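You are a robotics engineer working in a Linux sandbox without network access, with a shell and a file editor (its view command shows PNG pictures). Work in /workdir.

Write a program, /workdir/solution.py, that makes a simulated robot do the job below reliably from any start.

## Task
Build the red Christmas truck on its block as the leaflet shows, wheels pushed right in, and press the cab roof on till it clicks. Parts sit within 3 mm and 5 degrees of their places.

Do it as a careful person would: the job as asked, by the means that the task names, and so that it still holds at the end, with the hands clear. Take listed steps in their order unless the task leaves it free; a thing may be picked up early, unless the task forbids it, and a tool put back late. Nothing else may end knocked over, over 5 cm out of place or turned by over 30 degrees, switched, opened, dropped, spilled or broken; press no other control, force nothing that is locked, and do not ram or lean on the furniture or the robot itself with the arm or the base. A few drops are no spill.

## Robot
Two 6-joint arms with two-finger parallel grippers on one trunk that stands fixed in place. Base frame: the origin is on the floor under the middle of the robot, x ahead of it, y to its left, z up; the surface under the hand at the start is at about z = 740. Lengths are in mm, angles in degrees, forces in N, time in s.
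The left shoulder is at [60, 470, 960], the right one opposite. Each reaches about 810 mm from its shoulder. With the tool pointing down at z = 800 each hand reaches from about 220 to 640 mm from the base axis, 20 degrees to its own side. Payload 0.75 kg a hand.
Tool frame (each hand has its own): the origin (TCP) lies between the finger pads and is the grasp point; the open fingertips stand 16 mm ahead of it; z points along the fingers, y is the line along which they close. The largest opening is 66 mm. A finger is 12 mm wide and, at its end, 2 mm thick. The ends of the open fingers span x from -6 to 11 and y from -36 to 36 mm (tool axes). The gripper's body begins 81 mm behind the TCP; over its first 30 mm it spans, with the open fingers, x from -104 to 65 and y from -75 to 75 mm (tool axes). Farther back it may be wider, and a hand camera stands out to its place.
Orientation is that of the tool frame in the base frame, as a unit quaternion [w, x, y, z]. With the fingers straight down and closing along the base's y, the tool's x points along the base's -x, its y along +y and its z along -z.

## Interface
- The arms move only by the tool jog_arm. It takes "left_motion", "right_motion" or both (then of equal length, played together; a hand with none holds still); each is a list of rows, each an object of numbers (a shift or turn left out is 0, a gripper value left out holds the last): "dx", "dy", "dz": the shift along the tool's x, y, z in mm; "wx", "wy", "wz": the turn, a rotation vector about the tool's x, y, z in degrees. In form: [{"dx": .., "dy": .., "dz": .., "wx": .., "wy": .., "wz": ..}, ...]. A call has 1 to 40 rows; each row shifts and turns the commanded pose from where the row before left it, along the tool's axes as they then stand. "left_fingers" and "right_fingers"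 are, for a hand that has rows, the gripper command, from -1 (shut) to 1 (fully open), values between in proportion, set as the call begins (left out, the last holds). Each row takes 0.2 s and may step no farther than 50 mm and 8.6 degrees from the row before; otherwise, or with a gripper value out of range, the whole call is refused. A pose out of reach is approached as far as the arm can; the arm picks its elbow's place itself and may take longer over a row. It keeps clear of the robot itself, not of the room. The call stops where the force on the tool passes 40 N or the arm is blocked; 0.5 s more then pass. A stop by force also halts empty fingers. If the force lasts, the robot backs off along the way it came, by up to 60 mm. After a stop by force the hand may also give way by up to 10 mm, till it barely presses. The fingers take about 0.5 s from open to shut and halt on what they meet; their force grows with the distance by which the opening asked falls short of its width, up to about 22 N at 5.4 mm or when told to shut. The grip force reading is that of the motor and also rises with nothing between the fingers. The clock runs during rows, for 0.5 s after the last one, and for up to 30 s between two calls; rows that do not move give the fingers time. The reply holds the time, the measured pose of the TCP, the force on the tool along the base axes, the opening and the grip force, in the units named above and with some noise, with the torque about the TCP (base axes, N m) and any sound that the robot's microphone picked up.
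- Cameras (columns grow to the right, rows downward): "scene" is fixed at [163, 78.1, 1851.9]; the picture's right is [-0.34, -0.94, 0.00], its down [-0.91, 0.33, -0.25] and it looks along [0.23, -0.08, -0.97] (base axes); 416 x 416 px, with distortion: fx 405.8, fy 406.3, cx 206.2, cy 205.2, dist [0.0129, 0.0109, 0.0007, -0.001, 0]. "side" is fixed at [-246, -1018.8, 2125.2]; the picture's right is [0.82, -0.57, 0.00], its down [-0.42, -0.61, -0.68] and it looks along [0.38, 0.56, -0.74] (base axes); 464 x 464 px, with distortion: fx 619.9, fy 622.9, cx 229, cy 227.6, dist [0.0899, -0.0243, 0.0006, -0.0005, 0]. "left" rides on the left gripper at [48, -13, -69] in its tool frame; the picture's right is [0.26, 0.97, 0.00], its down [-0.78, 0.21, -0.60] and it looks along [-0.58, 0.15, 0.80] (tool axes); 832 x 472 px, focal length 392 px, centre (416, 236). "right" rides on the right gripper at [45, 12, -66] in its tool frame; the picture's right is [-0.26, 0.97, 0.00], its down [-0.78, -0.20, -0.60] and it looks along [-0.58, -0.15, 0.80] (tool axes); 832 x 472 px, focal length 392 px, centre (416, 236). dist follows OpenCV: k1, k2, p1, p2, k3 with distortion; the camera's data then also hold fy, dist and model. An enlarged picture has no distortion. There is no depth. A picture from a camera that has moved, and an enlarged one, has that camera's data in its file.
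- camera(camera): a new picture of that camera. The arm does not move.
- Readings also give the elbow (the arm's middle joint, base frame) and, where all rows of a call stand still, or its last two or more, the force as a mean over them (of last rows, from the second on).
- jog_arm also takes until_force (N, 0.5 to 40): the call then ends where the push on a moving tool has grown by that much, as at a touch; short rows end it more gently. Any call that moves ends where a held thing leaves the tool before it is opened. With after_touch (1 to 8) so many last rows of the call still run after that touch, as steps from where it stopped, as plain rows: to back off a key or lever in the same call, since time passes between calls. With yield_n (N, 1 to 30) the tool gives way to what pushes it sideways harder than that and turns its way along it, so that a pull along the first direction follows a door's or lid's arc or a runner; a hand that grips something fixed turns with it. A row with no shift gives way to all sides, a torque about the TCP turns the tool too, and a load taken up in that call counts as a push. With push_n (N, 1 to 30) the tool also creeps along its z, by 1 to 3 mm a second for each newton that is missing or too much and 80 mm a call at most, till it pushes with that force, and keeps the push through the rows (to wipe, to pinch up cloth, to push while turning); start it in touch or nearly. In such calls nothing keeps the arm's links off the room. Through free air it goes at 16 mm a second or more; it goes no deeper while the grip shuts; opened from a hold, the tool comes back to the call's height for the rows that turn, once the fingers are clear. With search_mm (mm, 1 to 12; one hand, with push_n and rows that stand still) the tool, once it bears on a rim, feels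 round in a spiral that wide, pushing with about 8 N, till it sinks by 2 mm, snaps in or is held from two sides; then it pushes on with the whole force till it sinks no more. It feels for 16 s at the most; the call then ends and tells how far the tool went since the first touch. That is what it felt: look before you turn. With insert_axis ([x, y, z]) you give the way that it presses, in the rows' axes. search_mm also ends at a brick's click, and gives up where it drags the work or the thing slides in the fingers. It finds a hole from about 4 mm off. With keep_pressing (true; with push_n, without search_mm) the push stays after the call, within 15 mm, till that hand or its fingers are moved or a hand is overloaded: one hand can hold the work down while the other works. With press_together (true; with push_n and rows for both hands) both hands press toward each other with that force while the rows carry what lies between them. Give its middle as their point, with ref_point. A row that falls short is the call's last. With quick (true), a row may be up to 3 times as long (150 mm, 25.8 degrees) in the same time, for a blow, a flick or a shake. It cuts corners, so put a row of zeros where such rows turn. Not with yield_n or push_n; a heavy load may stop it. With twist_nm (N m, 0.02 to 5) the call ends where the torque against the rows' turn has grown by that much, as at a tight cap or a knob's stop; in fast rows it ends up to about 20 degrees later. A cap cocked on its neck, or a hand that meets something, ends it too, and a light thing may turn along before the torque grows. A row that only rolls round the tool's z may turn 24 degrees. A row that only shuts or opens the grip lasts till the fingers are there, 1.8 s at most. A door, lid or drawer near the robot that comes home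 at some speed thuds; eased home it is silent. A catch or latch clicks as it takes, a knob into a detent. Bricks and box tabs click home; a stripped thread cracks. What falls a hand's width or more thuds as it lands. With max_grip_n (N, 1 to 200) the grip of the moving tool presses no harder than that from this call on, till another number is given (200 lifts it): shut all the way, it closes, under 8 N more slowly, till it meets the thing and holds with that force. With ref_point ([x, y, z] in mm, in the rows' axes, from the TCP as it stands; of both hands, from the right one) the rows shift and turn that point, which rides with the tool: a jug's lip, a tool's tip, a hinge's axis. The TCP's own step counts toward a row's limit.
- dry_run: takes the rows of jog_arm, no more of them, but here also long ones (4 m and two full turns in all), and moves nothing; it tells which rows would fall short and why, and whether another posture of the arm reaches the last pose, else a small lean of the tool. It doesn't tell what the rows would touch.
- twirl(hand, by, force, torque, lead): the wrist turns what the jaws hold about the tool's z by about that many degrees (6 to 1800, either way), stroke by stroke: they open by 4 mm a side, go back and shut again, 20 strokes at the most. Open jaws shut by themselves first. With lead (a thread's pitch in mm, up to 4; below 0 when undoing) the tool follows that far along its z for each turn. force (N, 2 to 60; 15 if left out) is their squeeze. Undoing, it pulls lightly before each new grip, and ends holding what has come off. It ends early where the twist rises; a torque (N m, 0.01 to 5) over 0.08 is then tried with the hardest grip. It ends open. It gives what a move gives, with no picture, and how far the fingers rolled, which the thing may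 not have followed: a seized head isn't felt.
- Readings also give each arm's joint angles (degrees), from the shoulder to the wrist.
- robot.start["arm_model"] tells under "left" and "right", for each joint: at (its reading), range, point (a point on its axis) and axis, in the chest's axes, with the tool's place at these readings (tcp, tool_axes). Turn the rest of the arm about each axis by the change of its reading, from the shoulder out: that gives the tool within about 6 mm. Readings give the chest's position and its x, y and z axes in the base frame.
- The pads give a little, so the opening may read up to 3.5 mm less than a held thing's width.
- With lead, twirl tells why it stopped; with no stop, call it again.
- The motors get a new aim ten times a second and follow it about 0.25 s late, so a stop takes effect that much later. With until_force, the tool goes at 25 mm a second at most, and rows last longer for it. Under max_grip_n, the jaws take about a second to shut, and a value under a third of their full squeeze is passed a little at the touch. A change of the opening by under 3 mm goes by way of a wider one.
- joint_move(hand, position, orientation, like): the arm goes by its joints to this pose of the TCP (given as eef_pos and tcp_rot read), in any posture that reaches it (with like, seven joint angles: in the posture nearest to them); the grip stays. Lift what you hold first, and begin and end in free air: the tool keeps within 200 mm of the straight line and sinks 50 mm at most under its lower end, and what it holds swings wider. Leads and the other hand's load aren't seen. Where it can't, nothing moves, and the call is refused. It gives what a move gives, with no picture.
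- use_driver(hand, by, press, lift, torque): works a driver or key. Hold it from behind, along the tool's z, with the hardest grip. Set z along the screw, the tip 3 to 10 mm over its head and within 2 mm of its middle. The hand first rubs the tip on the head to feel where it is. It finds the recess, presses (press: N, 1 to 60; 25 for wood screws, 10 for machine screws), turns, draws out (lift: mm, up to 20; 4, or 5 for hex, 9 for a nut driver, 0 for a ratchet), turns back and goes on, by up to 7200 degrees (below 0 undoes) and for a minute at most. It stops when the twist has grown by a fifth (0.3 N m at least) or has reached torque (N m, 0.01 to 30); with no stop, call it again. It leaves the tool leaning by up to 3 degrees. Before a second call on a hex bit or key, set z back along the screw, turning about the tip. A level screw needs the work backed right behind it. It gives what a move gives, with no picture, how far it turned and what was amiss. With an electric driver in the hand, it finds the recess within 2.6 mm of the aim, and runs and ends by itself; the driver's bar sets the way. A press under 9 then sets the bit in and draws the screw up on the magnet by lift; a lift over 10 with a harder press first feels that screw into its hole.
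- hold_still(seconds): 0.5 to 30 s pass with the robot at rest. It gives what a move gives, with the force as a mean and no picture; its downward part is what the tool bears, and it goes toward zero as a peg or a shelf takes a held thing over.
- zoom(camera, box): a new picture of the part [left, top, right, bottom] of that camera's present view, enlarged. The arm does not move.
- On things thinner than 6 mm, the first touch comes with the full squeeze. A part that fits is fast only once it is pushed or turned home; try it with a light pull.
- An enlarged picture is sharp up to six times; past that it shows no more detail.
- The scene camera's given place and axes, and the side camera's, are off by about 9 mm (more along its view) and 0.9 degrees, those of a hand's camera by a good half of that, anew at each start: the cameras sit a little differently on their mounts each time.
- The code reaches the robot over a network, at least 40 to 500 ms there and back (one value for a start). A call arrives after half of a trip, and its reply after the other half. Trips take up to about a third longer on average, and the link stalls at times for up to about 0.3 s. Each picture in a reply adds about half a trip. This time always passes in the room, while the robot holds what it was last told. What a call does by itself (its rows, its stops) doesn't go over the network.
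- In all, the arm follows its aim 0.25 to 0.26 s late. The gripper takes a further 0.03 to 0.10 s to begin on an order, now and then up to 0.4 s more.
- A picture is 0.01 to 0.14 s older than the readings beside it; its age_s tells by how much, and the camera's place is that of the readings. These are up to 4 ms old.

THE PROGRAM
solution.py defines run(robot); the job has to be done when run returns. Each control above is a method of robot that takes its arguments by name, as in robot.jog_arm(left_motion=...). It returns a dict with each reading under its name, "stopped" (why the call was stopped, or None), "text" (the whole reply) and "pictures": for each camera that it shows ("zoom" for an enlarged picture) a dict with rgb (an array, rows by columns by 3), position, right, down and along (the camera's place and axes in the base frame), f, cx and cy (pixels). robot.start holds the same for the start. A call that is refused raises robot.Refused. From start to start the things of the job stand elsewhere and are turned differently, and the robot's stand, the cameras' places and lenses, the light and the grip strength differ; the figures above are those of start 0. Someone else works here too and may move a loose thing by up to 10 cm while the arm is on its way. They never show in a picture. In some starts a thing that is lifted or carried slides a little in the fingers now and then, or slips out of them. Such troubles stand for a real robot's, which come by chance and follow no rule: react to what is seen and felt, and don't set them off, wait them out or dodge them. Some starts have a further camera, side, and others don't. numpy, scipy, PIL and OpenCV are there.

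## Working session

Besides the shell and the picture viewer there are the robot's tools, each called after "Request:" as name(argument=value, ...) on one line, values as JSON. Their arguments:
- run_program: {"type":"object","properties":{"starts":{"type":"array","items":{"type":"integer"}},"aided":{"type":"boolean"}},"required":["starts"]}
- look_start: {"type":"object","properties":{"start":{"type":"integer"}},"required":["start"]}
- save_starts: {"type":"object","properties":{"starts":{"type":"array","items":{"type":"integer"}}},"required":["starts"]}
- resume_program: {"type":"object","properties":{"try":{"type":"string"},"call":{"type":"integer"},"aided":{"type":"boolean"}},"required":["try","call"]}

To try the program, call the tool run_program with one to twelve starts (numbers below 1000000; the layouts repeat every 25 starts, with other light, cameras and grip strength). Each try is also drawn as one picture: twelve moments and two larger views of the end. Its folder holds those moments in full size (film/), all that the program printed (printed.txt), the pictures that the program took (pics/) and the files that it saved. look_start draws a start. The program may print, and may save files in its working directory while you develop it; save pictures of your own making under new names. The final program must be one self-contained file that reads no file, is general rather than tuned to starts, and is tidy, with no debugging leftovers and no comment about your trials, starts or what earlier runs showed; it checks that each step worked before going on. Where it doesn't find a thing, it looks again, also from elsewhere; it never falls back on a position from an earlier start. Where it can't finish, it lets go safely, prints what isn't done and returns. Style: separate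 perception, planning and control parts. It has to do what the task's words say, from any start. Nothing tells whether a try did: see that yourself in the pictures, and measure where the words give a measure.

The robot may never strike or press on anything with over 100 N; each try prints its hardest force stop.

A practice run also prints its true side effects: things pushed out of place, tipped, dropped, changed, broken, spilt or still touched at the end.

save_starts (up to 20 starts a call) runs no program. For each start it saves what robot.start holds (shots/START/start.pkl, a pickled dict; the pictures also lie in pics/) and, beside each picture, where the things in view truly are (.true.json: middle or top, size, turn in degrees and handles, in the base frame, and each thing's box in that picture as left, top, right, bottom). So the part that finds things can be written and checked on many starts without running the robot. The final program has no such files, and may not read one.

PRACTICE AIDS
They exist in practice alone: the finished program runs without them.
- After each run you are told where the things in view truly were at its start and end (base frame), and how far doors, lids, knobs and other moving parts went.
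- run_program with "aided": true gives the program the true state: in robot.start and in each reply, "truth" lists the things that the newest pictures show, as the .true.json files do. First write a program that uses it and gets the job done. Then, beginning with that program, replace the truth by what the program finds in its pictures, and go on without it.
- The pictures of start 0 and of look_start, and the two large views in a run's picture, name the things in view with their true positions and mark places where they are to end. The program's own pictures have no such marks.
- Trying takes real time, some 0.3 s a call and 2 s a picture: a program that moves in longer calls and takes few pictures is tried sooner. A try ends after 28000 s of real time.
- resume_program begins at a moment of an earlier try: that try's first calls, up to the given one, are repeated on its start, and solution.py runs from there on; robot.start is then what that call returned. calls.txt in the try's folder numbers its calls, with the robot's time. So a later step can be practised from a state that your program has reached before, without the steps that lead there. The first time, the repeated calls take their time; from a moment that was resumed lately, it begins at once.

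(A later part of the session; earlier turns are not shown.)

```bash
cd /workdir && cat src/28_kinds.py src/35_world.py src/42_eyes.py
```

```text
PAD = np.array([3.9, 0, 13])
WIDEST = 66.0
DECK = 36.0
LEANS = tuple(range(-70, 71, 10))
FINE_LEANS = tuple(range(-65, 66, 5))
ALL_ROUND = tuple(range(-180, 180, 15))
SKEWS, ASKEW = (-5, 0, 5), (0, -10, 10, -20, 20)


def pinches(points, closing, width, leans=LEANS, skews=(0,), cost=0.0, up=Z, depth=0.0):
    """Ways to grip across `closing` at these points: (tool pose in the part, width, cost).

    The tool comes from `up`, leans about the closing line and is skewed out of square with it.
    The point lies `depth` behind the pads.
    """
    out = []
    for point, lean, skew, side in itertools.product(points, leans, skews, (1, -1)):
        z = rot(lean * closing) @ -up
        tool = pose(point, np.stack([np.cross(side * closing, z), side * closing, z], 1))
        out.append((tool @ turn(skew * X) @ pose(depth * Z - PAD), width, cost + 0.25 * abs(skew)))
    return out


class Kind:
    """One sort of part: its shape, the turns that leave it the same, its grips and its rests.

    `grips` has a row for each way to hold it and a column for each of those turns. A thin part
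    squares itself up between the pads, so `takes` adds columns in which it is taken askew. A
    rest is the part's own direction that points up, with a cost for putting it down like that.
    `button` is where a fingertip may press it home.
    """

    def __init__(self, name, shape, axis, folds, grips, rests, button, askew=(0,)):
        self.name, self.shape, self.axis, self.rests, self.button = name, shape, axis, rests, button
        self.is_round = folds > 2
        self.guides = ([shape.high * axis] if axis is Y else
                       [(0.7 * x, 0.5 * y, shape.low[2]) for x, y, _ in (shape.low, shape.high)])
        self.twins = np.array([turn(axis * 360 * k / folds) for k in range(folds)])
        tools, self.widths, self.costs = (np.array(column) for column in zip(*grips))
        self.grips = self.twins @ tools[:, None]
        self.takes = np.hstack([self.grips @ pose(PAD, rot(skew * X)) @ pose(-PAD) for skew in askew])
        self.take_costs = np.repeat(0.4 * np.abs(askew), folds)


def wheel_kind():
    grips = pinches([(0, -8.5, 0)], X, 46, leans=range(-90, 91, 10), depth=3)
    grips = [(tool, width, 4 * abs(tool[1, 2] - 0.4)) for tool, width, _ in grips]
    return Kind("wheel", wheel_shape(), Y, 24, grips, [(Z, 2), (Y, 0)], (0, -15, 0))


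def hood_kind():
    grips = (pinches([(-28, 0, 19)], Y, 50, cost=1)
             + pinches([(0, 0, 27.5)], Y, 49, leans=(-10, 0, 10), cost=8))
    return Kind("hood", hood_shape(), Z, 2, grips, [(Z, 0)], (0, 0, 37.5), (0, -10, 10))


def cab_kind():
    grips = (pinches([(0, 0, 55)], X, 56, leans=ALL_ROUND)
             + pinches([(0, y, 55) for y in (-22, 22)], X, 56, cost=3))
    return Kind("cab", cab_shape(), Z, 1, grips, [(Z, 0)], (0, 0, 80), (0, -10, 10))


def roof_kind():
    grips = (pinches([(0, 0, 8)], X, 57.4, leans=ALL_ROUND)
             + pinches([(0, 25, 8)], X, 57.4, cost=3))
    return Kind("roof", roof_shape(), Z, 2, grips, [(Z, 0)], (0, 0, 14))


def plate_kind(name, shape):
    half, top = shape.high[1:]
    corners = [(0, y, top - 5) for y in (7 - half, 0, half - 7)]
    grips = (pinches(corners, X, 5.8, leans=FINE_LEANS, skews=SKEWS)
             + pinches([(0, 0, top - 6)], Y, 2 * half, skews=(-10, 0, 10), cost=1))
    return Kind(name, shape, Z, 1, grips, [(X, 0), (-X, 0), (Z, 2)], (0, 0, top))


def bed_side_kind():
    grips = pinches([(0, -15, 5)], X, 62.5, leans=range(20, 71, 10), cost=8)
    for x in (-50, -38, 0, 38, 50):
        grips += pinches([(x, 0, 26 if x else 30)], Y, 13.8, leans=FINE_LEANS, skews=SKEWS,
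                         cost=(x / 45) ** 2)
    return Kind("bed side", bed_side_shape(), Z, 1, grips, [(Z, 0)], (0, 0, 34), ASKEW)


def rail_kind():
    grips = (pinches([(42, 3, 31)], X, 9.6, leans=range(-70, -19, 10), cost=8)
             + pinches([(42, -3, 31)], X, 9.6, leans=range(20, 71, 10), cost=8)
             + pinches([(42, 0, 25)], Y, 11.6, leans=FINE_LEANS, skews=SKEWS, cost=1))
    for x in (0, 26):
        grips += pinches([(x, 0, 24)], Y, 5.8, leans=FINE_LEANS, skews=SKEWS, cost=x / 50)
    return Kind("stake rail", rail_shape(), Z, 2, grips, [(Z, 2), (Y, 0)], (0, 0, 29), ASKEW)


def tree_kind():
    grips = (pinches([(0, 0, 50)], X, 33, leans=range(0, 121, 10), depth=5)
             + pinches([(0, 0, 74)], X, 25, leans=range(0, 121, 10), depth=5, cost=1))
    return Kind("tree", tree_shape(), Z, 24, grips, [(Z, 0)], None)


KINDS = (WHEEL, CAB, HOOD, ROOF, GRILLE, BED_SIDE, TAILGATE, TREE, RAIL) = (
    wheel_kind(), cab_kind(), hood_kind(), roof_kind(), plate_kind("grille", grille_shape()),
    bed_side_kind(), plate_kind("tailgate", tailgate_shape()), tree_kind(), rail_kind())
PRESS_FORCES = {WHEEL: 6, ROOF: 14}
WEIGHTS = {CAB: 2.6, HOOD: 0.9, ROOF: 0.5, BED_SIDE: 0.4}
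FRONT_FENCE = (-146.5, 0, 12)


class Seat(Frame):
    """A part's place on the truck. The part goes in along `way`, guided for the last `depth`."""

    def __init__(self, name, kind, local, chassis, depth, on=None):
        super().__init__(local, chassis)
        self.name, self.kind, self.depth, self.on = name, kind, depth, on
        self.on_host = None if on is None else inv(on.local) @ local
        self.part, self.is_done, self.presses = None, False, 0

    @property
    def way(self):
        return self.pose[:3, :3] @ (Y if self.kind is WHEEL else -Z)

    def expect_sliding(self):
        """The part has been let go or pressed, so it may be anywhere between where it was and home."""
        part, (proud, _, turned) = self.part, self.misfit(self.part.pose)
        part.pose = pose(0.7 * proud * self.way) @ part.pose
        slide = np.r_[self.way @ part.pose[:3, :3], 0, 0, 0] * (0.8 + 0.4 * abs(proud))
        part.spread = part.spread + np.outer(slide, slide)
        part.loosen(0.6, 0.3, 1 + 0.7 * turned, 1)

    def misfit(self, where):
        """For a part at this pose: how far it stands proud, how far aside, and how far turned."""
        local, middle = inv(self.pose) @ where, self.kind.shape.middle
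        offset = apply(where, middle) - apply(self.pose, middle)
        if self.kind.is_round:
            turned = angle(local[:3, :3] @ self.kind.axis, self.kind.axis)
        else:
            turned = norm(rotvec(local @ self.kind.twins), axis=1).min()
        return -offset @ self.way, norm(np.cross(offset, self.way)), turned


def truck_seats(chassis):
    """The seats in the order of the leaflet."""
    sides = (("left", 1, rot(180 * Z)), ("right", -1, np.eye(3)))
    wheels = [Seat(f"{end} {name} wheel", WHEEL, pose((x, 42 * sign, -9), facing), chassis, 22)
              for name, sign, facing in sides for end, x in (("front", -82), ("rear", 72))]
    cab = Seat("cab", CAB, pose((-17, 0, 0)), chassis, 12)
    beds = [Seat(f"{name} bed side", BED_SIDE, pose((72, 35 * sign, 0), facing), chassis, 12)
            for name, sign, facing in sides]
    return [*wheels, cab, Seat("hood", HOOD, pose((-82, 0, 0)), chassis, 12),
            Seat("roof", ROOF, pose((-17, 0, 72)), chassis, 8, on=cab),
            Seat("grille", GRILLE, pose((-122, 0, -10)), chassis, 10), *beds,
            Seat("tailgate", TAILGATE, pose((122, 0, -10)), chassis, 10),
            Seat("rear tree", TREE, pose((98, 0, -12)), chassis, 12),
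            Seat("front tree", TREE, pose((46, 0, -12)), chassis, 12),
            *[Seat(f"{name} stake rail", RAIL, bed.local @ pose(34 * Z), chassis, 12, on=bed)
              for (name, _, _), bed in zip(sides, beds)]]


# ======================================================================================
# Perception: what is known of the arms and the bench
# ======================================================================================

class ArmModel:
    """Where the tool truly is for the joint angles that the motors read.

    The errors are a twist of the base, a twist of the tool and the offsets of the four middle
    joints. They are learnt from every picture in which the hand's camera finds the board.
    """

    SPREAD = np.array([14, 14, 16, 0.7, 0.7, 1.3, 2, 2, 2, 0.7, 0.7, 2.5, 0.8, 0.8, 3, 1.8])
    SCATTER = np.diag([0.35, 0.35, 0.35, 0.12, 0.12, 0.12]) ** 2

    def __init__(self, chain, bench):
        self.chain, self.bench, self.base = chain, bench, np.eye(4)
        self.errors = np.zeros(len(self.SPREAD))
        self.covariance = np.diag(self.SPREAD ** 2)
        self.sightings = []
        self.trim = np.eye(4)

    def terms(self, errors):
        return (twisted(np.eye(4), errors[:6]) @ self.base, twisted(np.eye(4), errors[6:12]),
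                np.r_[0, errors[12:], 0])

    def _forward(self, joints, errors):
        base, tool, offsets = self.terms(errors)
        return base @ self.chain.forward(joints + offsets) @ tool

    def forward(self, joints):
        return self.bench.pose @ self._forward(joints, self.errors) @ self.trim

    def inverse(self, where, ease=False):
        base, tool, offsets = self.terms(self.errors)
        where = inv(self.bench.pose @ base) @ where @ inv(tool @ self.trim)
        joints, spare = self.chain.inverse(self.chain.eased(where) if ease else where)
        joints = joints - offsets
        return joints, np.minimum(spare, self.chain.spare(joints))

    def elbow_and_wrist(self, joints):
        base, _, offsets = self.terms(self.errors)
        return [apply(self.bench.pose @ base, point)
                for point in self.chain.elbow_and_wrist(joints + offsets)]

    @property
    def shoulder(self):
        return apply(self.bench.pose @ self.terms(self.errors)[0], self.chain.shoulder)

    def _slopes(self, joints):
        here = self._forward(joints, self.errors)
        return np.stack([twist_between(here, self._forward(joints, self.errors + 0.01 * step)) / 0.01
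                         for step in np.eye(len(self.errors))], -1)

    def uncertainty(self, joints):
        slopes = self._slopes(joints)
        return slopes @ self.covariance @ slopes.T + self.SCATTER

    def learn(self, joints, seen, information):
        weight = information @ np.linalg.inv(np.eye(6) + self.SCATTER @ information)
        self.sightings.append((joints, seen, weight))
        all_joints, all_seen, weights = (np.array(column) for column in zip(*self.sightings))
        for _ in range(3):
            slopes = self._slopes(all_joints)
            miss = twist_between(self._forward(all_joints, self.errors), all_seen)
            surprise = np.einsum("ni,nij,nj->n", miss, weights, miss)
            pull = np.einsum("nik,nij,n->nkj", slopes, weights, 1 / (1 + surprise / (20 + 3 * np.median(surprise))))
            self.covariance = np.linalg.inv(np.diag(self.SPREAD ** -2) + np.einsum("nkj,njl->kl", pull, slopes))
            self.errors = self.errors + self.covariance @ (
                np.einsum("nkj,nj->k", pull, miss) - self.errors / self.SPREAD ** 2)
        self.trim = inv(self._forward(joints, self.errors)) @ seen


def tool_reading(reply, side):
    turning = Rotation.from_quat(np.roll(reply[f"{side}_tcp_rot"], -1))
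    return pose(reply[f"{side}_eef_pos"], turning.as_matrix())


class Hand:
    """The state of one arm, with the bodies by which it hides things from the cameras."""

    def __init__(self, side, start, bench):
        self.side = side
        self.sign = 1 if side == "left" else -1
        chest = pose(start["chest position"], squared_up(np.array(start["chest axes"]).T))
        self.chain = Chain(start["arm_model"][side], chest)
        self.model = ArmModel(self.chain, bench)
        self.given_mount = inv(tool_reading(start, side)) @ camera_pose(start["pictures"][side])
        self.tool = Frame(parent=bench)
        self.camera = Frame(self.given_mount, self.tool)
        self.gripper = Body("gripper", gripper_shape(-13 * self.sign), parent=self.tool)
        self.fingers = [Body("finger", finger_shape(s, 0.6), parent=self.tool) for s in (1, -1)]
        self.links = [Body("link", link_shape(length, 50), parent=bench)
                      for length in (self.chain.upper, self.chain.fore)]
        self.bodies = [*self.fingers, self.gripper, *self.links]
        self.joints = self.opening = self.held = None
        self.take(start)

    def take(self, reply):
        self.opening = reply[f"{self.side}_grip_width"]
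        for finger, sign in zip(self.fingers, (1, -1)):
            finger.local = pose(sign * self.opening / 2 * Y)
        self.joints = self.chain.inverse(tool_reading(reply, self.side))[0]
        self.place()

    def place(self):
        self.tool.pose = self.model.forward(self.joints)
        points = [self.model.shoulder, *self.model.elbow_and_wrist(self.joints)]
        for link, a, b in zip(self.links, points, points[1:]):
            link.pose = pose(a, swing(Z, unit(b - a)))


def spread_about(centre, axes, deviations):
    """Covariance of a body's twist from deviations along and about some axes through a point of it."""
    lever = np.cross(centre, axes.T).T * RAD
    root = np.block([[axes, lever], [0 * axes, axes]]) * deviations
    return root @ root.T


class Movable(Body):
    """A body that may move, with the covariance of its pose and how well it matched when last seen."""

    def __init__(self, name, shape, where):
        super().__init__(name, shape, where)
        self.spread = np.zeros((6, 6))
        self.match = None
        self.loosen(0.2, 0.05, 0.05, 0.1)

    def loosen(self, across, up, tip, swivel):
        self.spread = self.spread + spread_about(self.shape.middle, self.pose[:3, :3].T,
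                                                 (across, across, up, tip, tip, swivel))

    @property
    def doubt(self):
        """By about how far a point of it may be off."""
        return np.sqrt(np.diag(self.spread) @ np.repeat((1, (self.shape.radius * RAD) ** 2), 3) / 2)


class Part(Movable):
    def __init__(self, kind, where):
        super().__init__(kind.name, kind.shape, where)
        self.kind = kind
        self.seat = None
        self.failed_grips = []

    def relabel(self, twin):
        """Turns its axes in a way that leaves the part the same."""
        back = np.kron(np.eye(2), twin[:3, :3].T)
        self.local, self.spread = self.local @ twin, back @ self.spread @ back.T

    def loosen_in_grip(self, shift, lean):
        pads = inv(self.local) @ pose(PAD)
        self.spread = self.spread + spread_about(pads[:3, 3], pads[:3, :3],
                                                 (shift, shift, shift, 0.7 * lean, lean, 0.4 * lean))


class World:
    """Everything in the frame of the board. What stays put when the board slides rides on `bench`."""

    def __init__(self, start):
        self.bench = Frame()
        self.table = Body("table", table_shape(), parent=self.bench)
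        self.platform = Body("platform", platform_shape(), parent=self.bench)
        self.divider = Body("divider", divider_shape(), pose((-15, -348, -9)), self.bench)
        self.leaflet = Body("leaflet", leaflet_shape(), pose((340, 0, -9)), self.bench)
        self.scene_camera = Frame(parent=self.bench)
        self.hands = [Hand(side, start, self.bench) for side in ("left", "right")]
        self.board = Body("board", board_shape())
        self.chassis = Movable("chassis", chassis_shape(), pose(DECK * Z))
        self.seats = truck_seats(self.chassis)
        self.parts = []
        self.needs_survey, self.board_has_slid = True, False

    def place_robot(self, base):
        self.platform.local = base
        for hand in self.hands:
            hand.model.base = base
            hand.place()

    def seat_part(self, seat, part):
        part.attach(seat.parent)
        seat.part, part.seat, seat.presses = part, seat, 0
        for other in self.seats:
            if other.on is seat:
                other.parent, other.local = part, other.on_host

    def unseat(self, part):
        if part.seat:
            part.seat.part, part.seat.is_done, part.seat = None, False, None
        part.attach(None)

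    def forget(self, part):
        self.unseat(part)
        self.parts.remove(part)
        self.needs_survey = True

    def shift_bench(self, motion):
        """The board has slid, so that seen from it all else has moved like this."""
        self.bench.local = motion @ self.bench.local
        for part in self.loose:
            if np.any(np.abs(part.middle[:2]) > self.board.shape.high[:2]):
                part.local = motion @ part.local
            part.loosen(1, 0.5, 1, 1)

    @property
    def loose(self):
        return [part for part in self.parts if part.parent is None]

    def jostle_truck(self):
        """After a touch the chassis may have shifted between its fences, and the parts on it."""
        self.chassis.loosen(1.2, 0, 0, 1.3)
        for part in self.parts:
            if part.seat:
                part.loosen(0.3, 0, 0, 0.2)

    @property
    def things(self):
        return [self.table, self.platform, self.board, self.divider, self.leaflet, self.chassis,
                *self.parts]

    @property
    def scenery(self):
        return self.things + [body for hand in self.hands for body in hand.bodies]


class Eyes:
    """Keeps the world up to date from the pictures of the hands' cameras."""

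    GOOD_MATCH, FEWEST_POINTS = 0.42, 20

    def __init__(self, robot, world):
        self.robot, self.world = robot, world

    def find_mount(self, hand, picture):
        """Finds how the camera sits on the hand, from where the fingers show in its picture."""
        tool = Frame()
        camera = Frame(hand.given_mount, tool)
        fingers = [Body("finger", finger_shape(side), pose(side * hand.opening / 2 * Y))
                   for side in (1, -1)]
        for finger in fingers:
            finger.shape.keep_edges(finger.shape.edges[:, 2] > -35)
        fit = Fit([View(picture, camera)], fingers, fingers, {tool: (4, 3, 5, 0.3, 0.3, 0.3)})
        fit.search().refine((10, 6, 3, 3))
        hand.camera.local = camera.pose

    def look(self, hand, subject=None):
        """Fits the hand and the things near it to a new picture. Tells whether the subject showed."""
        world, model = self.world, hand.model
        picture = self.robot.camera(camera=hand.side)["pictures"][hand.side]
        model.trim = np.eye(4)
        hand.place()
        views = [View(picture, hand.camera)]
        spread = 2 * model.uncertainty(hand.joints)
        if world.board_has_slid or self._find_hand(views, hand, spread) < 0.5:
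            self._find_bench(views, hand, spread)
        near = [world.chassis] + [part for part in world.parts if part.seat or part is subject
                                  or norm((part.middle - hand.tool.pose[:3, 3])[:2]) < 150]
        near = [body for body in near if self._find(views, body, body is subject)]
        self.fit = fit = Fit(views, [world.board, *near], world.scenery,
                             {hand.tool: spread, **{body: body.spread for body in near}})
        fit.refine((6, 3))
        for k, body in enumerate(near, 1):
            body.match = fit.support(body)[0]
            if body.match > self.GOOD_MATCH:
                body.spread = fit.covariance[6 * k:6 * k + 6, 6 * k:6 * k + 6]
            more = 1 if body.match > self.GOOD_MATCH else 4
            body.loosen(*more * np.array((0.2, 0.01, 0.01, 0.1) if body is world.chassis else [0.2] * 4))
        world.chassis.local = levelled(world.chassis.local, DECK)
        model.learn(hand.joints, hand.tool.local,
                    np.linalg.inv(fit.covariance[:6, :6]) - np.linalg.inv(spread))
        return subject in near and subject.match > self.GOOD_MATCH

    def _find_hand(self, views, hand, spread):
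        world = self.world
        marks = [world.board] + [body for body in (world.chassis, *world.parts) if body is not hand.held]
        if np.trace(spread[:3, :3]) > 4:
            Fit(views, marks, world.scenery, {hand.tool: spread}).search(1500 if hand.model.sightings else 6000)
            Fit(views, marks, world.scenery, {hand.tool: 0.2 * spread}).search().refine()
        fit = Fit(views, [world.board], world.scenery, {hand.tool: spread}).refine((6,), most=400)
        match, count = fit.support()
        return match if count > 2 * self.FEWEST_POINTS else 1

    def _find_bench(self, views, hand, spread):
        """Finds out how far the board has slid on the table."""
        world = self.world
        hand.place()
        before = world.bench.local
        marks = [world.board] + [body for body in world.things if body.rides_on(world.chassis)]
        for across, swivel in ((8, 1.5), (2, 0.5)):
            fit = Fit(views, marks, world.scenery, {world.bench: (across, across, 1, 0.1, 0.1, swivel)})
            fit.search(2500).refine()
        motion, world.bench.local = levelled(world.bench.local @ inv(before)), before
        if fit.support(world.board)[0] > 0.55:
            world.shift_bench(motion)
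            world.board_has_slid = False
        self._find_hand(views, hand, spread)

    def _find(self, views, body, persist):
        """Tells whether a body is in view; one whose place is in doubt is brought onto its edges."""
        scenery = self.world.scenery
        riders = [other for other in self.world.things if other.rides_on(body)]
        body.match = None
        if sum(len(Outline(views[0], rider, scenery, 100)) for rider in riders) < self.FEWEST_POINTS:
            return False
        if body.doubt < 0.8 and not persist:
            return True
        body.match, found = 0, None
        for wider in (1, 8, 50)[:3 if persist else 1]:
            fit = Fit(views, riders, scenery, {body: wider * body.spread})
            searched = wider > 1 or body.doubt >= 0.8
            if searched:
                fit.search(500 if wider == 1 else 2500)
            match = fit.refine((6, 3), most=300).support()[0]
            if match > body.match + 0.04:
                body.match, found = match, searched and (body.local, wider * body.spread)
            fit.undo()
            if body.match > 0.62:
                break
        if found and body.match > self.GOOD_MATCH:
            body.local, body.spread = found
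        return body.match > self.GOOD_MATCH
```

```bash
cd /workdir && cat src/70_job.py src/25_kit.py dev/truthsurvey.py dev/hook.py dev/build.py dev/sum.py dev/ed.py
```

```text
# ======================================================================================
# The job
# ======================================================================================

class Job:
    """Fills the seats in the order of the leaflet, and checks each by sight before going on."""

    STEPS_PER_SEAT = 14
    EASY_REACH = 360

    def __init__(self, robot):
        self.robot = robot
        self.world = World(robot.start)
        self.eyes = Eyes(robot, self.world)
        self.surveyor = Surveyor(robot, self.world)
        self.workers = left, right = [Worker(robot, self.world, self.eyes, hand) for hand in self.world.hands]
        left.partner, right.partner = right, left

    def get_ready(self):
        self.surveyor.find_board()
        for hand in self.world.hands:
            self.eyes.find_mount(hand, self.robot.start["pictures"][hand.side])
            self.eyes.look(hand)
        self.survey()

    def survey(self):
        for worker in self.workers:
            worker.park()
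        self.surveyor.survey()

    def worker_for(self, seat):
        """The arm at work, unless the other one is much nearer to this seat."""
        return min(self.workers, key=lambda worker: 120 * worker.is_parked + norm(
            worker.hand.model.shoulder - seat.pose[:3, 3] * (1, 5 if seat.kind is WHEEL else 1, 1)))

    def sight(self, seat, subject):
        """Looks at a seat, from a second side if need be. Tells whether the subject showed."""
        worker = self.worker_for(seat)
        target = apply(seat.pose, seat.kind.shape.middle)
        inward = unit(-target * (1, 6 if seat.kind is WHEEL else 2, 0))
        return any(worker.view(target, unit(slant * inward - Z), subject) for slant in (0.5, 0.1))

    def check(self, seat):
        """Judges a seated part; presses it if it stands proud, and disowns it if it sits wrong."""
        part, worker = seat.part, self.worker_for(seat)
        seen = not worker.is_parked and self.eyes.look(worker.hand, part)
        if not (seen and max(part.doubt, self.world.chassis.doubt) < 0.6) and not self.sight(seat, part):
            self.world.forget(part)
            raise Mishap(f"the {seat.name} isn't seen in its place")
        proud, beside, turned = seat.misfit(part.pose)
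        is_tight = part.kind in PRESS_FORCES
        is_home = proud < (0.9 if is_tight else 1.3) + 0.3 * seat.presses
        if part.kind is ROOF and seat.presses < 2:
            is_home = any(worker.arm.heard_click for worker in self.workers) and proud < 2
        if is_home and beside < 2.2 and turned < 3.5:
            seat.is_done = True
        elif (part.kind.button and seat.presses < 3 and proud < seat.depth - 1.5 and beside < 4 and turned < 12):
            seat.presses += 1
            worker.press(seat)
        else:
            self.world.unseat(part)
            raise Mishap(f"the {seat.name} doesn't sit right")

    def move_something(self, seat):
        """Makes the next carry towards filling a seat."""
        world = self.world
        if seat.kind is BED_SIDE:
            self.bring_tail_within_reach()
        if world.needs_survey:
            self.survey()
        step = next_carry([worker.planner for worker in self.workers], world, seat)
        if step is None:
            world.needs_survey = True
            raise Mishap(f"no {seat.kind.name} can be brought to its place")
        part, carry, is_last = step
        worker = self.workers[world.hands.index(carry.hand)]
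        if is_last and (world.chassis.doubt > 0.6 or len(carry.hand.model.sightings) < 2):
            worker.view(seat.pose[:3, 3] * (1, 0, 1), -Z, world.chassis)
        worker.pick(part, carry)
        if is_last:
            worker.fit(seat)
        else:
            worker.put_down(carry.goal)

    def slide_board(self, shift):
        min(self.workers, key=lambda worker: norm(worker.hand.model.shoulder)).slide_board(shift)

    def bring_tail_within_reach(self):
        """Over the cab the arms don't reach far, so a distant board is drawn nearer for a while."""
        excess = -np.mean([hand.model.shoulder[0] for hand in self.world.hands]) - self.EASY_REACH
        if excess > 25:
            self.slide_board(-excess * X)

    def put_board_back(self):
        for _ in range(3):
            if norm(self.world.bench.pose[:3, 3]) > 8:
                self.attempt(lambda: self.slide_board(self.world.bench.pose[:3, 3]), "the board")

    def attempt(self, step, subject):
        """Runs a step, and clears up if it goes wrong. Tells whether it went well."""
        try:
            step()
            return True
        except (Mishap, self.robot.Refused) as mishap:
            print(f"At {subject}: {mishap}.")
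            self.recover()
            return False

    def fill(self, seat):
        for _ in range(self.STEPS_PER_SEAT):
            step = self.check if seat.part else self.move_something
            self.attempt(lambda: step(seat), f"the {seat.name}")
            if seat.is_done:
                return True
        return False

    def recover(self):
        for worker in self.workers:
            try:
                worker.recover()
            except Mishap as mishap:
                print(f"Then {mishap}.")

    def build(self):
        self.get_ready()
        seats = self.world.seats
        all(self.fill(seat) for seat in seats)
        self.put_board_back()
        for worker in self.workers:
            worker.park()
        missing = [seat.name for seat in seats if not seat.is_done]
        print(f"Not done: {', '.join(missing)}." if missing else "The truck is built.")


def run(robot):
    Job(robot).build()


# The kit. All poses are given in the frame of the board: its origin is the middle of the
# board's top, x runs from the truck's nose to its tail. A part's own origin is the middle of the
# face with which it sits on the truck, and its axes are those of the truck.

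def board_shape(length=349.6, width=609.6, thick=8.5, chock=(6.7, 19.7, 6), chock_y=135, cup=(39.6, 39.6, 8.9), cup_at=(130, 265), bar=(107.6, 19.6, 17.9), bar_at=(100, 195), bar_r=4.1, fence=(39.6, 7.8, 21.8), fence_at=(-143.5, 137.5, 47, -5), rack=(21.7, 67.6, 11.9), slot=(8, 58.2, 0)):
    solids = [box((0, 0, -thick / 2), (length, width, thick), BOARD),
              box((0, 0, 8), (200, 60, 16), SHADE)]
    for side in (1, -1):
        solids += [box((x, side * chock_y, chock[2] / 2), chock, WOOD) for x in (-155, -115, -75, -35)]
        solids += [box((cup_at[0], side * cup_at[1], cup[2] / 2), cup, WOOD),
                   box((bar_at[0], side * bar_at[1], bar[2] / 2), bar, WOOD),
                   box((fence_at[3], side * fence_at[2], fence[2] / 2), fence, WOOD)]
        solids += [spot((bar_at[0] + x, side * bar_at[1], bar[2]), Z, bar_r, SHADE) for x in (-42, 42)]
    solids += [box((x, 0, fence[2] / 2), (fence[1], fence[0], fence[2]), WOOD) for x in fence_at[:2]]
    for x, y in ((-25, 245), (45, 260)):
        solids += [box((x, y, rack[2] / 2), rack, WOOD), patch((x, y, rack[2]), Z, slot, SHADE)]
    return Shape(solids)


def peg(x, y, z, radius, height):
    return lathe((x, y, z), Z, [(0, radius), (height - 1, radius), (height, radius - 1)], WOOD,
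                 sides=16)


def chassis_shape(size=(263.8, 84, 19.8), bumper_at=(-135, 0, -11.5), bumper=(5.6, 83.8, 12.5), big=(3.95, 12.1), small=(2.95, 12.1), hood=(-100, -64), cab=(-17, 22), bed=(30, 114, 35), tree=(46, 98, 11.7), axle=(-82, 72, -9, 4.2), front=(-122, 7, 47.1), rear=(122, 7, 55)):
    solids = [box((0, 0, -size[2] / 2), size, SLATE), box(bumper_at, bumper, WHITE, bevel=1.2),
              patch((front[0], 0, 0), Z, (*front[1:], 0)), patch((rear[0], 0, 0), Z, (*rear[1:], 0))]
    solids += [peg(x, 0, 0, *big) for x in hood]
    solids += [spot((x, 0, 0), Z, tree[2], TYRE) for x in tree[:2]]
    for side in (1, -1):
        solids += [peg(cab[0], side * cab[1], 0, *big)]
        solids += [peg(x, side * bed[2], 0, *small) for x in bed[:2]]
        solids += [spot((x, side * size[1] / 2, axle[2]), side * Y, axle[3]) for x in axle[:2]]
    return Shape(solids)


def wheel_shape(r=23, w=14, c=(2, 2), axle=(3.9, 22), hub=(15, 8.3), hub_h=(0.3, 0.8)):
    return Shape([lathe((0, 0, 0), -Y, [(0, r - c[1]), (c[0], r), (w - c[0], r), (w, r - c[1])], TYRE, sides=32),
                  lathe((0, 0, 0), Y, [(0, axle[0]), (axle[1] - 1, axle[0]), (axle[1], axle[0] - 1)], WOOD, sides=16),
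                  spot((0, -w, 0), -Y, hub[0], WHITE, hub_h[0]), spot((0, -w, 0), -Y, hub[1], RED, hub_h[1])])


def fender(near, far, outer=33, inner=28, drop=10, end=65):
    a = np.linspace(-end, end, 11) * RAD
    return [Solid([(r * np.sin(b), y, r * np.cos(b) - drop) for b in pair for y in (near, far)
                   for r in (inner, outer)], RED) for pair in zip(a, a[1:])]


def hood_shape(length=69.7, half=24.9, wall=24, top=37.5, out=57.9, arch=(34, 28, 10, 66.7)):
    a = np.linspace(0, np.pi, 19)
    section = [(half, 0), (-half, 0), *zip(half * np.cos(a), wall + (top - wall) * np.sin(a))]
    return Shape([Solid([(x, y, z) for x in (-length / 2, length / 2) for y, z in section], RED)]
                 + fender(half, out, *arch) + fender(-half, -out, *arch))


def cab_shape(size=(56, 84, 72), bevel=1.5, knob=(4, 8), pane=(54.5, 24, 68, 40), pane_x=0):
    return Shape([box((0, 0, size[2] / 2), size, RED, bevel=bevel), peg(0, 0, size[2], *knob),
                  patch((-size[0] / 2, 0, pane[0]), -X, (0, pane[2], pane[1]), GLASS)]
                 + [patch((pane_x, side * size[1] / 2, pane[0]), side * Y, (pane[3], 0, pane[1]), GLASS)
                    for side in (1, -1)])


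def roof_shape(size=(57.4, 87.4, 14), bevel=1.8):
    return Shape([box((0, 0, size[2] / 2), size, WHITE, bevel=bevel)])


def grille_shape(size=(5.8, 45.6, 43.9), pitch=6.4, bar=(25, 3, 30)):
    return Shape([box((0, 0, size[2] / 2), size, WHITE)]
                 + [patch((-size[0] / 2, pitch * (k - 2.5), bar[0]), -X, (0, *bar[1:]), TYRE) for k in range(6)])


def tailgate_shape(size=(5.8, 53.6, 43.9), bar=(22, 46, 4)):
    return Shape([box((0, 0, size[2] / 2), size, RED), patch((-size[0] / 2, 0, bar[0]), -X, (0, *bar[1:]), WHITE)])


def bed_side_shape(size=(115.8, 13.8, 34), out=22.9, arch=(34, 28, 10, 66.7), hole=(42, 3.5)):
    return Shape([box((0, 0, size[2] / 2), size, RED)] + fender(-size[1] / 2, -out, *arch)
                 + [spot((x, 0, size[2]), Z, hole[1]) for x in (-hole[0], hole[0])])


def rail_shape(post=(9.6, 11.6, 31.7), at=42, pin=(3, 12), slat=(111.6, 5.8, 9.8), heights=(9, 24)):
    solids = [box((0, 0, z), slat, WOOD) for z in heights]
    for x in (-at, at):
        solids += [box((x, 0, post[2] / 2), post, WOOD),
                   lathe((x, 0, 0), -Z, [(0, pin[0]), (pin[1] - 1, pin[0]), (pin[1], pin[0] - 1)], WOOD, sides=12)]
    return Shape(solids)


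def tree_shape(trunk=10.8, t1=(24, 19, 32, 19, 50, 9.2), t2=(46, 16.5, 54, 16.5, 72, 7.4), t3=(68.5, 12.5, 79, 12.5, 100, 2)):
    return Shape([lathe((0, 0, 0), Z, [(0, trunk), (t1[0], trunk)], BARK)]
                 + [lathe((0, 0, 0), Z, np.reshape(t, (3, 2)), GREEN) for t in (t1, t2, t3)])


def finger_corners(side, levels):
    return [(x, side * y, z) for z, xs, ys in levels for x in xs for y in ys]


def finger_shape(side, margin=0.0):
    """One finger in tool axes, shut. It is a wedge whose inner face leans in towards the tip."""
    m = margin
    wedge = [(16 + m, (-1.1 - m, 8.9 + m), (-m, 1.6 + m)), (-45, (-22.8 - m, 20.8 + m), (5.9 - m, 28.8 + m))]
    root = [wedge[1], (-53, (-29, 26), (6, 32)), (-62, (-29, 26), (6, 33)), (-81, (-23, 19), (8, 33))]
    return Shape([Solid(finger_corners(side, levels), ROBOT) for levels in (wedge, root)])
class Surveyor:
    def __init__(s,robot,world): s.robot,s.world=robot,world; s.n=0
    def find_board(s): s.K=fill(s.world,truth_of(int(os.getcwd().split('start')[-1])))
    def survey(s):
        W=s.world; W.needs_survey=False; s.n+=1
        for p in W.loose: p.loosen(1.5,.5,1,2)
        if s.n>1: say('SURVEY')
# development logging, appended to the sources
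import time as _t, sys as _s, traceback as _tb, glob, json
_s.path.insert(0,'/workdir/dev')
np.set_printoptions(precision=1,suppress=True,linewidth=170)
exec('def overlay'+open('/workdir/dev/lib.py').read().split('def overlay')[1].split('def plot')[0])
exec('NAMES'+open('/workdir/dev/plan.py').read().split('NAMES',1)[1].split('if __name__')[0])
_log=open('log.txt','w'); _G={'t':0,'n':0}
def say(*a): print(f"{_G['t']:6.1f}",re.sub(r' +',' ',' '.join(map(str,a))),file=_log,flush=True)
def wrap(cls,name):
    def deco(g):
        f=getattr(cls,name); setattr(cls,name,lambda s,*a,**k:g(f,s,*a,**k))
    return deco
@wrap(Arm,'_take')
def _(f,s,r):
    _G['t']=r['time']; odd=[l for l in r['text'].split('\n') if l and not l.startswith(('time:','left_','right_','chest','left joints allow','right joints allow','stops so far'))]
    if odd: say('  TEXT',odd)
    return f(s,r)
@wrap(Arm,'follow')
def _(f,s,*a,**k):
    f(s,*a,**k)
    if not s.aim_is_known: say('  OFF',s.miss(),s.wanted,s.hand.joints,s.reply[s.hand.side+'_contact_force'])
@wrap(Arm,'creep')
def _(f,s,g,**k):
    r=f(s,g,**k); say('  creep',r,(s.hand.tool.pose-g)[:3,3]); return r
@wrap(Arm,'scrub')
def _(f,s,g,a): f(s,g,a); say('  scrub',a,(s.hand.tool.pose-g)[:3,3])
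@wrap(World,'shift_bench')
def _(f,s,m): f(s,m); say('BENCH',m[:3,3],rotvec(m),s.bench.pose[:3,3])
@wrap(Arm,'land')
def _(f,s,g,w,p):
    f(s,g,w,p); say('  land',(apply(s.hand.tool.pose,p)-apply(g,p)).ravel())
@wrap(Arm,'grip')
def _(f,s):
    m=twist_between(s.hand.model.forward(s.wanted),s.hand.tool.pose); f(s); say('  grip',s.hand.opening,m[:3])
@wrap(Eyes,'look')
def _(f,s,h,sub=None):
    T=sub.local if sub else None; ok=f(s,h,sub); F=s.fit; _G['n']+=1; tag=[x.name for x in _tb.extract_stack() if x.name not in('_','<lambda>')][-1]; c=s.world.chassis
    cv2.imwrite(f"L{_G['n']:03}_{tag}.jpg",overlay(F.views[0],F.outlines,1)[...,::-1])
    say(f"  L{_G['n']} {tag} b{F.support(s.world.board)[0]:.2f} t{norm(h.model.trim[:3,3]):.1f} c{c.match or 0:.2f}/{c.doubt:.1f}",f'{ok} {sub.match or 0:.2f}/{sub.doubt:.1f} {twist_between(T,sub.local)}' if sub else ''); return ok
@wrap(Seat,'misfit')
def _(f,s,w):
    r=f(s,w); tag=_s._getframe(2).f_code.co_name
    if tag in('check','fit') and r[1]+r[2]>1e-3: say('  misfit',tag,s.name,np.array(r))
    return r
@wrap(Worker,'press')
def _(f,s,seat): say('PRESS',seat.name); return f(s,seat)
@wrap(Mishap,'__init__')
def _(f,s,*a): say('MISHAP',*a); f(s,*a)
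_nc=next_carry
def next_carry(pl,w,seat):
    t0=_t.process_time(); r=_nc(pl,w,seat); say('==',seat.name,f'{_t.process_time()-t0:.1f}s',r and f'{r[0].name} {r[0].middle.round()} cost {r[1].cost:.0f} {describe(r[1],seat if r[2] else None)}'); return r
import pickle as _pk
REC=[]; _G['calls']=0
class _Rob:
    def __init__(s,r): s._r=r; s.start=r.start; s.Refused=r.Refused
    def __getattr__(s,n):
        f=getattr(s._r,n)
        def g(**k):
            _G['calls']+=1; return f(**k)
        return g
@wrap(Arm,'_rows')
def _(f,s,c): _G['cmd']=np.array(c); return f(s,c)
@wrap(Arm,'_jog')
def _(f,s,rows,*a,**k):
    q0=s.hand.joints
    try: f(s,rows,*a,**k)
    finally: REC.append(dict(k='jog',side=s.hand.side,t=_G['t'],q0=q0,cmd=_G.pop('cmd',None),want=s.wanted,q=s.hand.joints,F=s.reply[s.hand.side+'_contact_force'],T=s.hand.tool.pose,tag=[x.name for x in _tb.extract_stack() if x.name not in('_','<lambda>')][-6:]))
@wrap(Eyes,'look')
def _(f,s,h,sub=None):
    ok=f(s,h,sub); REC.append(dict(k='look',side=h.side,t=_G['t'],q=h.joints,T=h.tool.pose,n=_G['n'])); return ok
def _names():
    d={n:v for n,v in globals().items() if isinstance(v,type) and v.__module__==__name__}
    for i,k in enumerate(KINDS): d[f'K{i}']=k; d[f'S{i}']=k.shape
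    d['robot']=_G.get('robot'); return d
def save_state(job,path):
    ids={id(v):n for n,v in _names().items() if v is not None}
    class P(_pk.Pickler):
        def persistent_id(s,o): return ids.get(id(o))
    job.eyes.fit=None; P(open(path,'wb')).dump(job)
def load_state(path):
    d=_names()
    class U(_pk.Unpickler):
        def persistent_load(s,n): return d[n]
    return U(open(path,'rb')).load()
@wrap(Job,'move_something')
def _(f,s,seat):
    save_state(s,f"ck{_G['calls']}.pkl"); say('CK',_G['calls']); _pk.dump(REC,open('rec.pkl','wb')); return f(s,seat)
_run=run
def run(robot):
    robot=_G['robot']=_Rob(robot)
    try:
        if 'RESUME' in globals():
            job=load_state(RESUME); job.get_ready=lambda:0; _G['calls']=int(RESUME.split('ck')[-1][:-4]); del job.get_ready; Job.get_ready=lambda s:0; job.build()
        else: _run(robot)
    except BaseException: say('CRASH',_tb.format_exc()); print('CRASH',_tb.format_exc()[-500:])
    finally:
        import resource; say('END cpu',round(_t.process_time()),'MB',resource.getrusage(0).ru_maxrss//1000); _pk.dump(REC,open('rec.pkl','wb'))
import sys,glob
s=''.join(open(f).read() for f in sorted(glob.glob('/workdir/src/*.py')))
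for a in sys.argv[1:]: s+='\n'+(f'RESUME="/workdir/runs/{a}"\n' if a.endswith('.pkl') else open(f'/workdir/dev/{a}.py').read())
compile(s,'solution.py','exec'); open('/workdir/solution.py','w').write(s)
# one line per carry
import sys,re,glob
for d in sorted(sum((glob.glob(f'/workdir/runs/{a}') for a in sys.argv[1:]),[])):
    out=d.split('/')[-1]
    for l in open(d+'/log.txt'):
        t,l=l[:6].strip(),l[6:].strip(); w=l.split(' ')
        if w[0]=='==': m=re.match(r'== (.*?) [\d.]+s (.*?)( \[|$)',l); out+=f"\n{t.split('.')[0]} {m[1]}"+('' if m[2] in m[1] else f'({m[2]})')+('' if 'short' in l else '>rest')
        elif w[0]=='scrub': out+=' s'
        elif w[0]=='misfit': out+=f" {w[1][0]}"+re.sub(r'\.?\s+',' ',l[l.index('['):]).replace('[ ','[').replace('0.','.')
        elif w[0] in('MISHAP','TEXT','CRASH','BENCH','END','SURVEY'): out+=' '+l[:70].replace('MISHAP','!')
        elif w[0] in('PRESS','OFF'): out+=' '+w[0]
    print(out)
import glob
def ed(n,*pairs):
    f=glob.glob(f'/workdir/src/{n}_*.py')[0] if isinstance(n,int) else n; s=open(f).read()
    for a,b in zip(pairs[::2],pairs[1::2]):
        if isinstance(a,tuple):
            assert s.count(a[0])==1,(f,a[0],s.count(a[0])); i=s.index(a[0]); j=s.index(a[1],i+1) if a[1] else len(s); s=s[:i]+b+s[j:]
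        else:
            assert s.count(a)==1,(f,a,s.count(a)); s=s.replace(a,b)
    open(f,'w').write(s)
```

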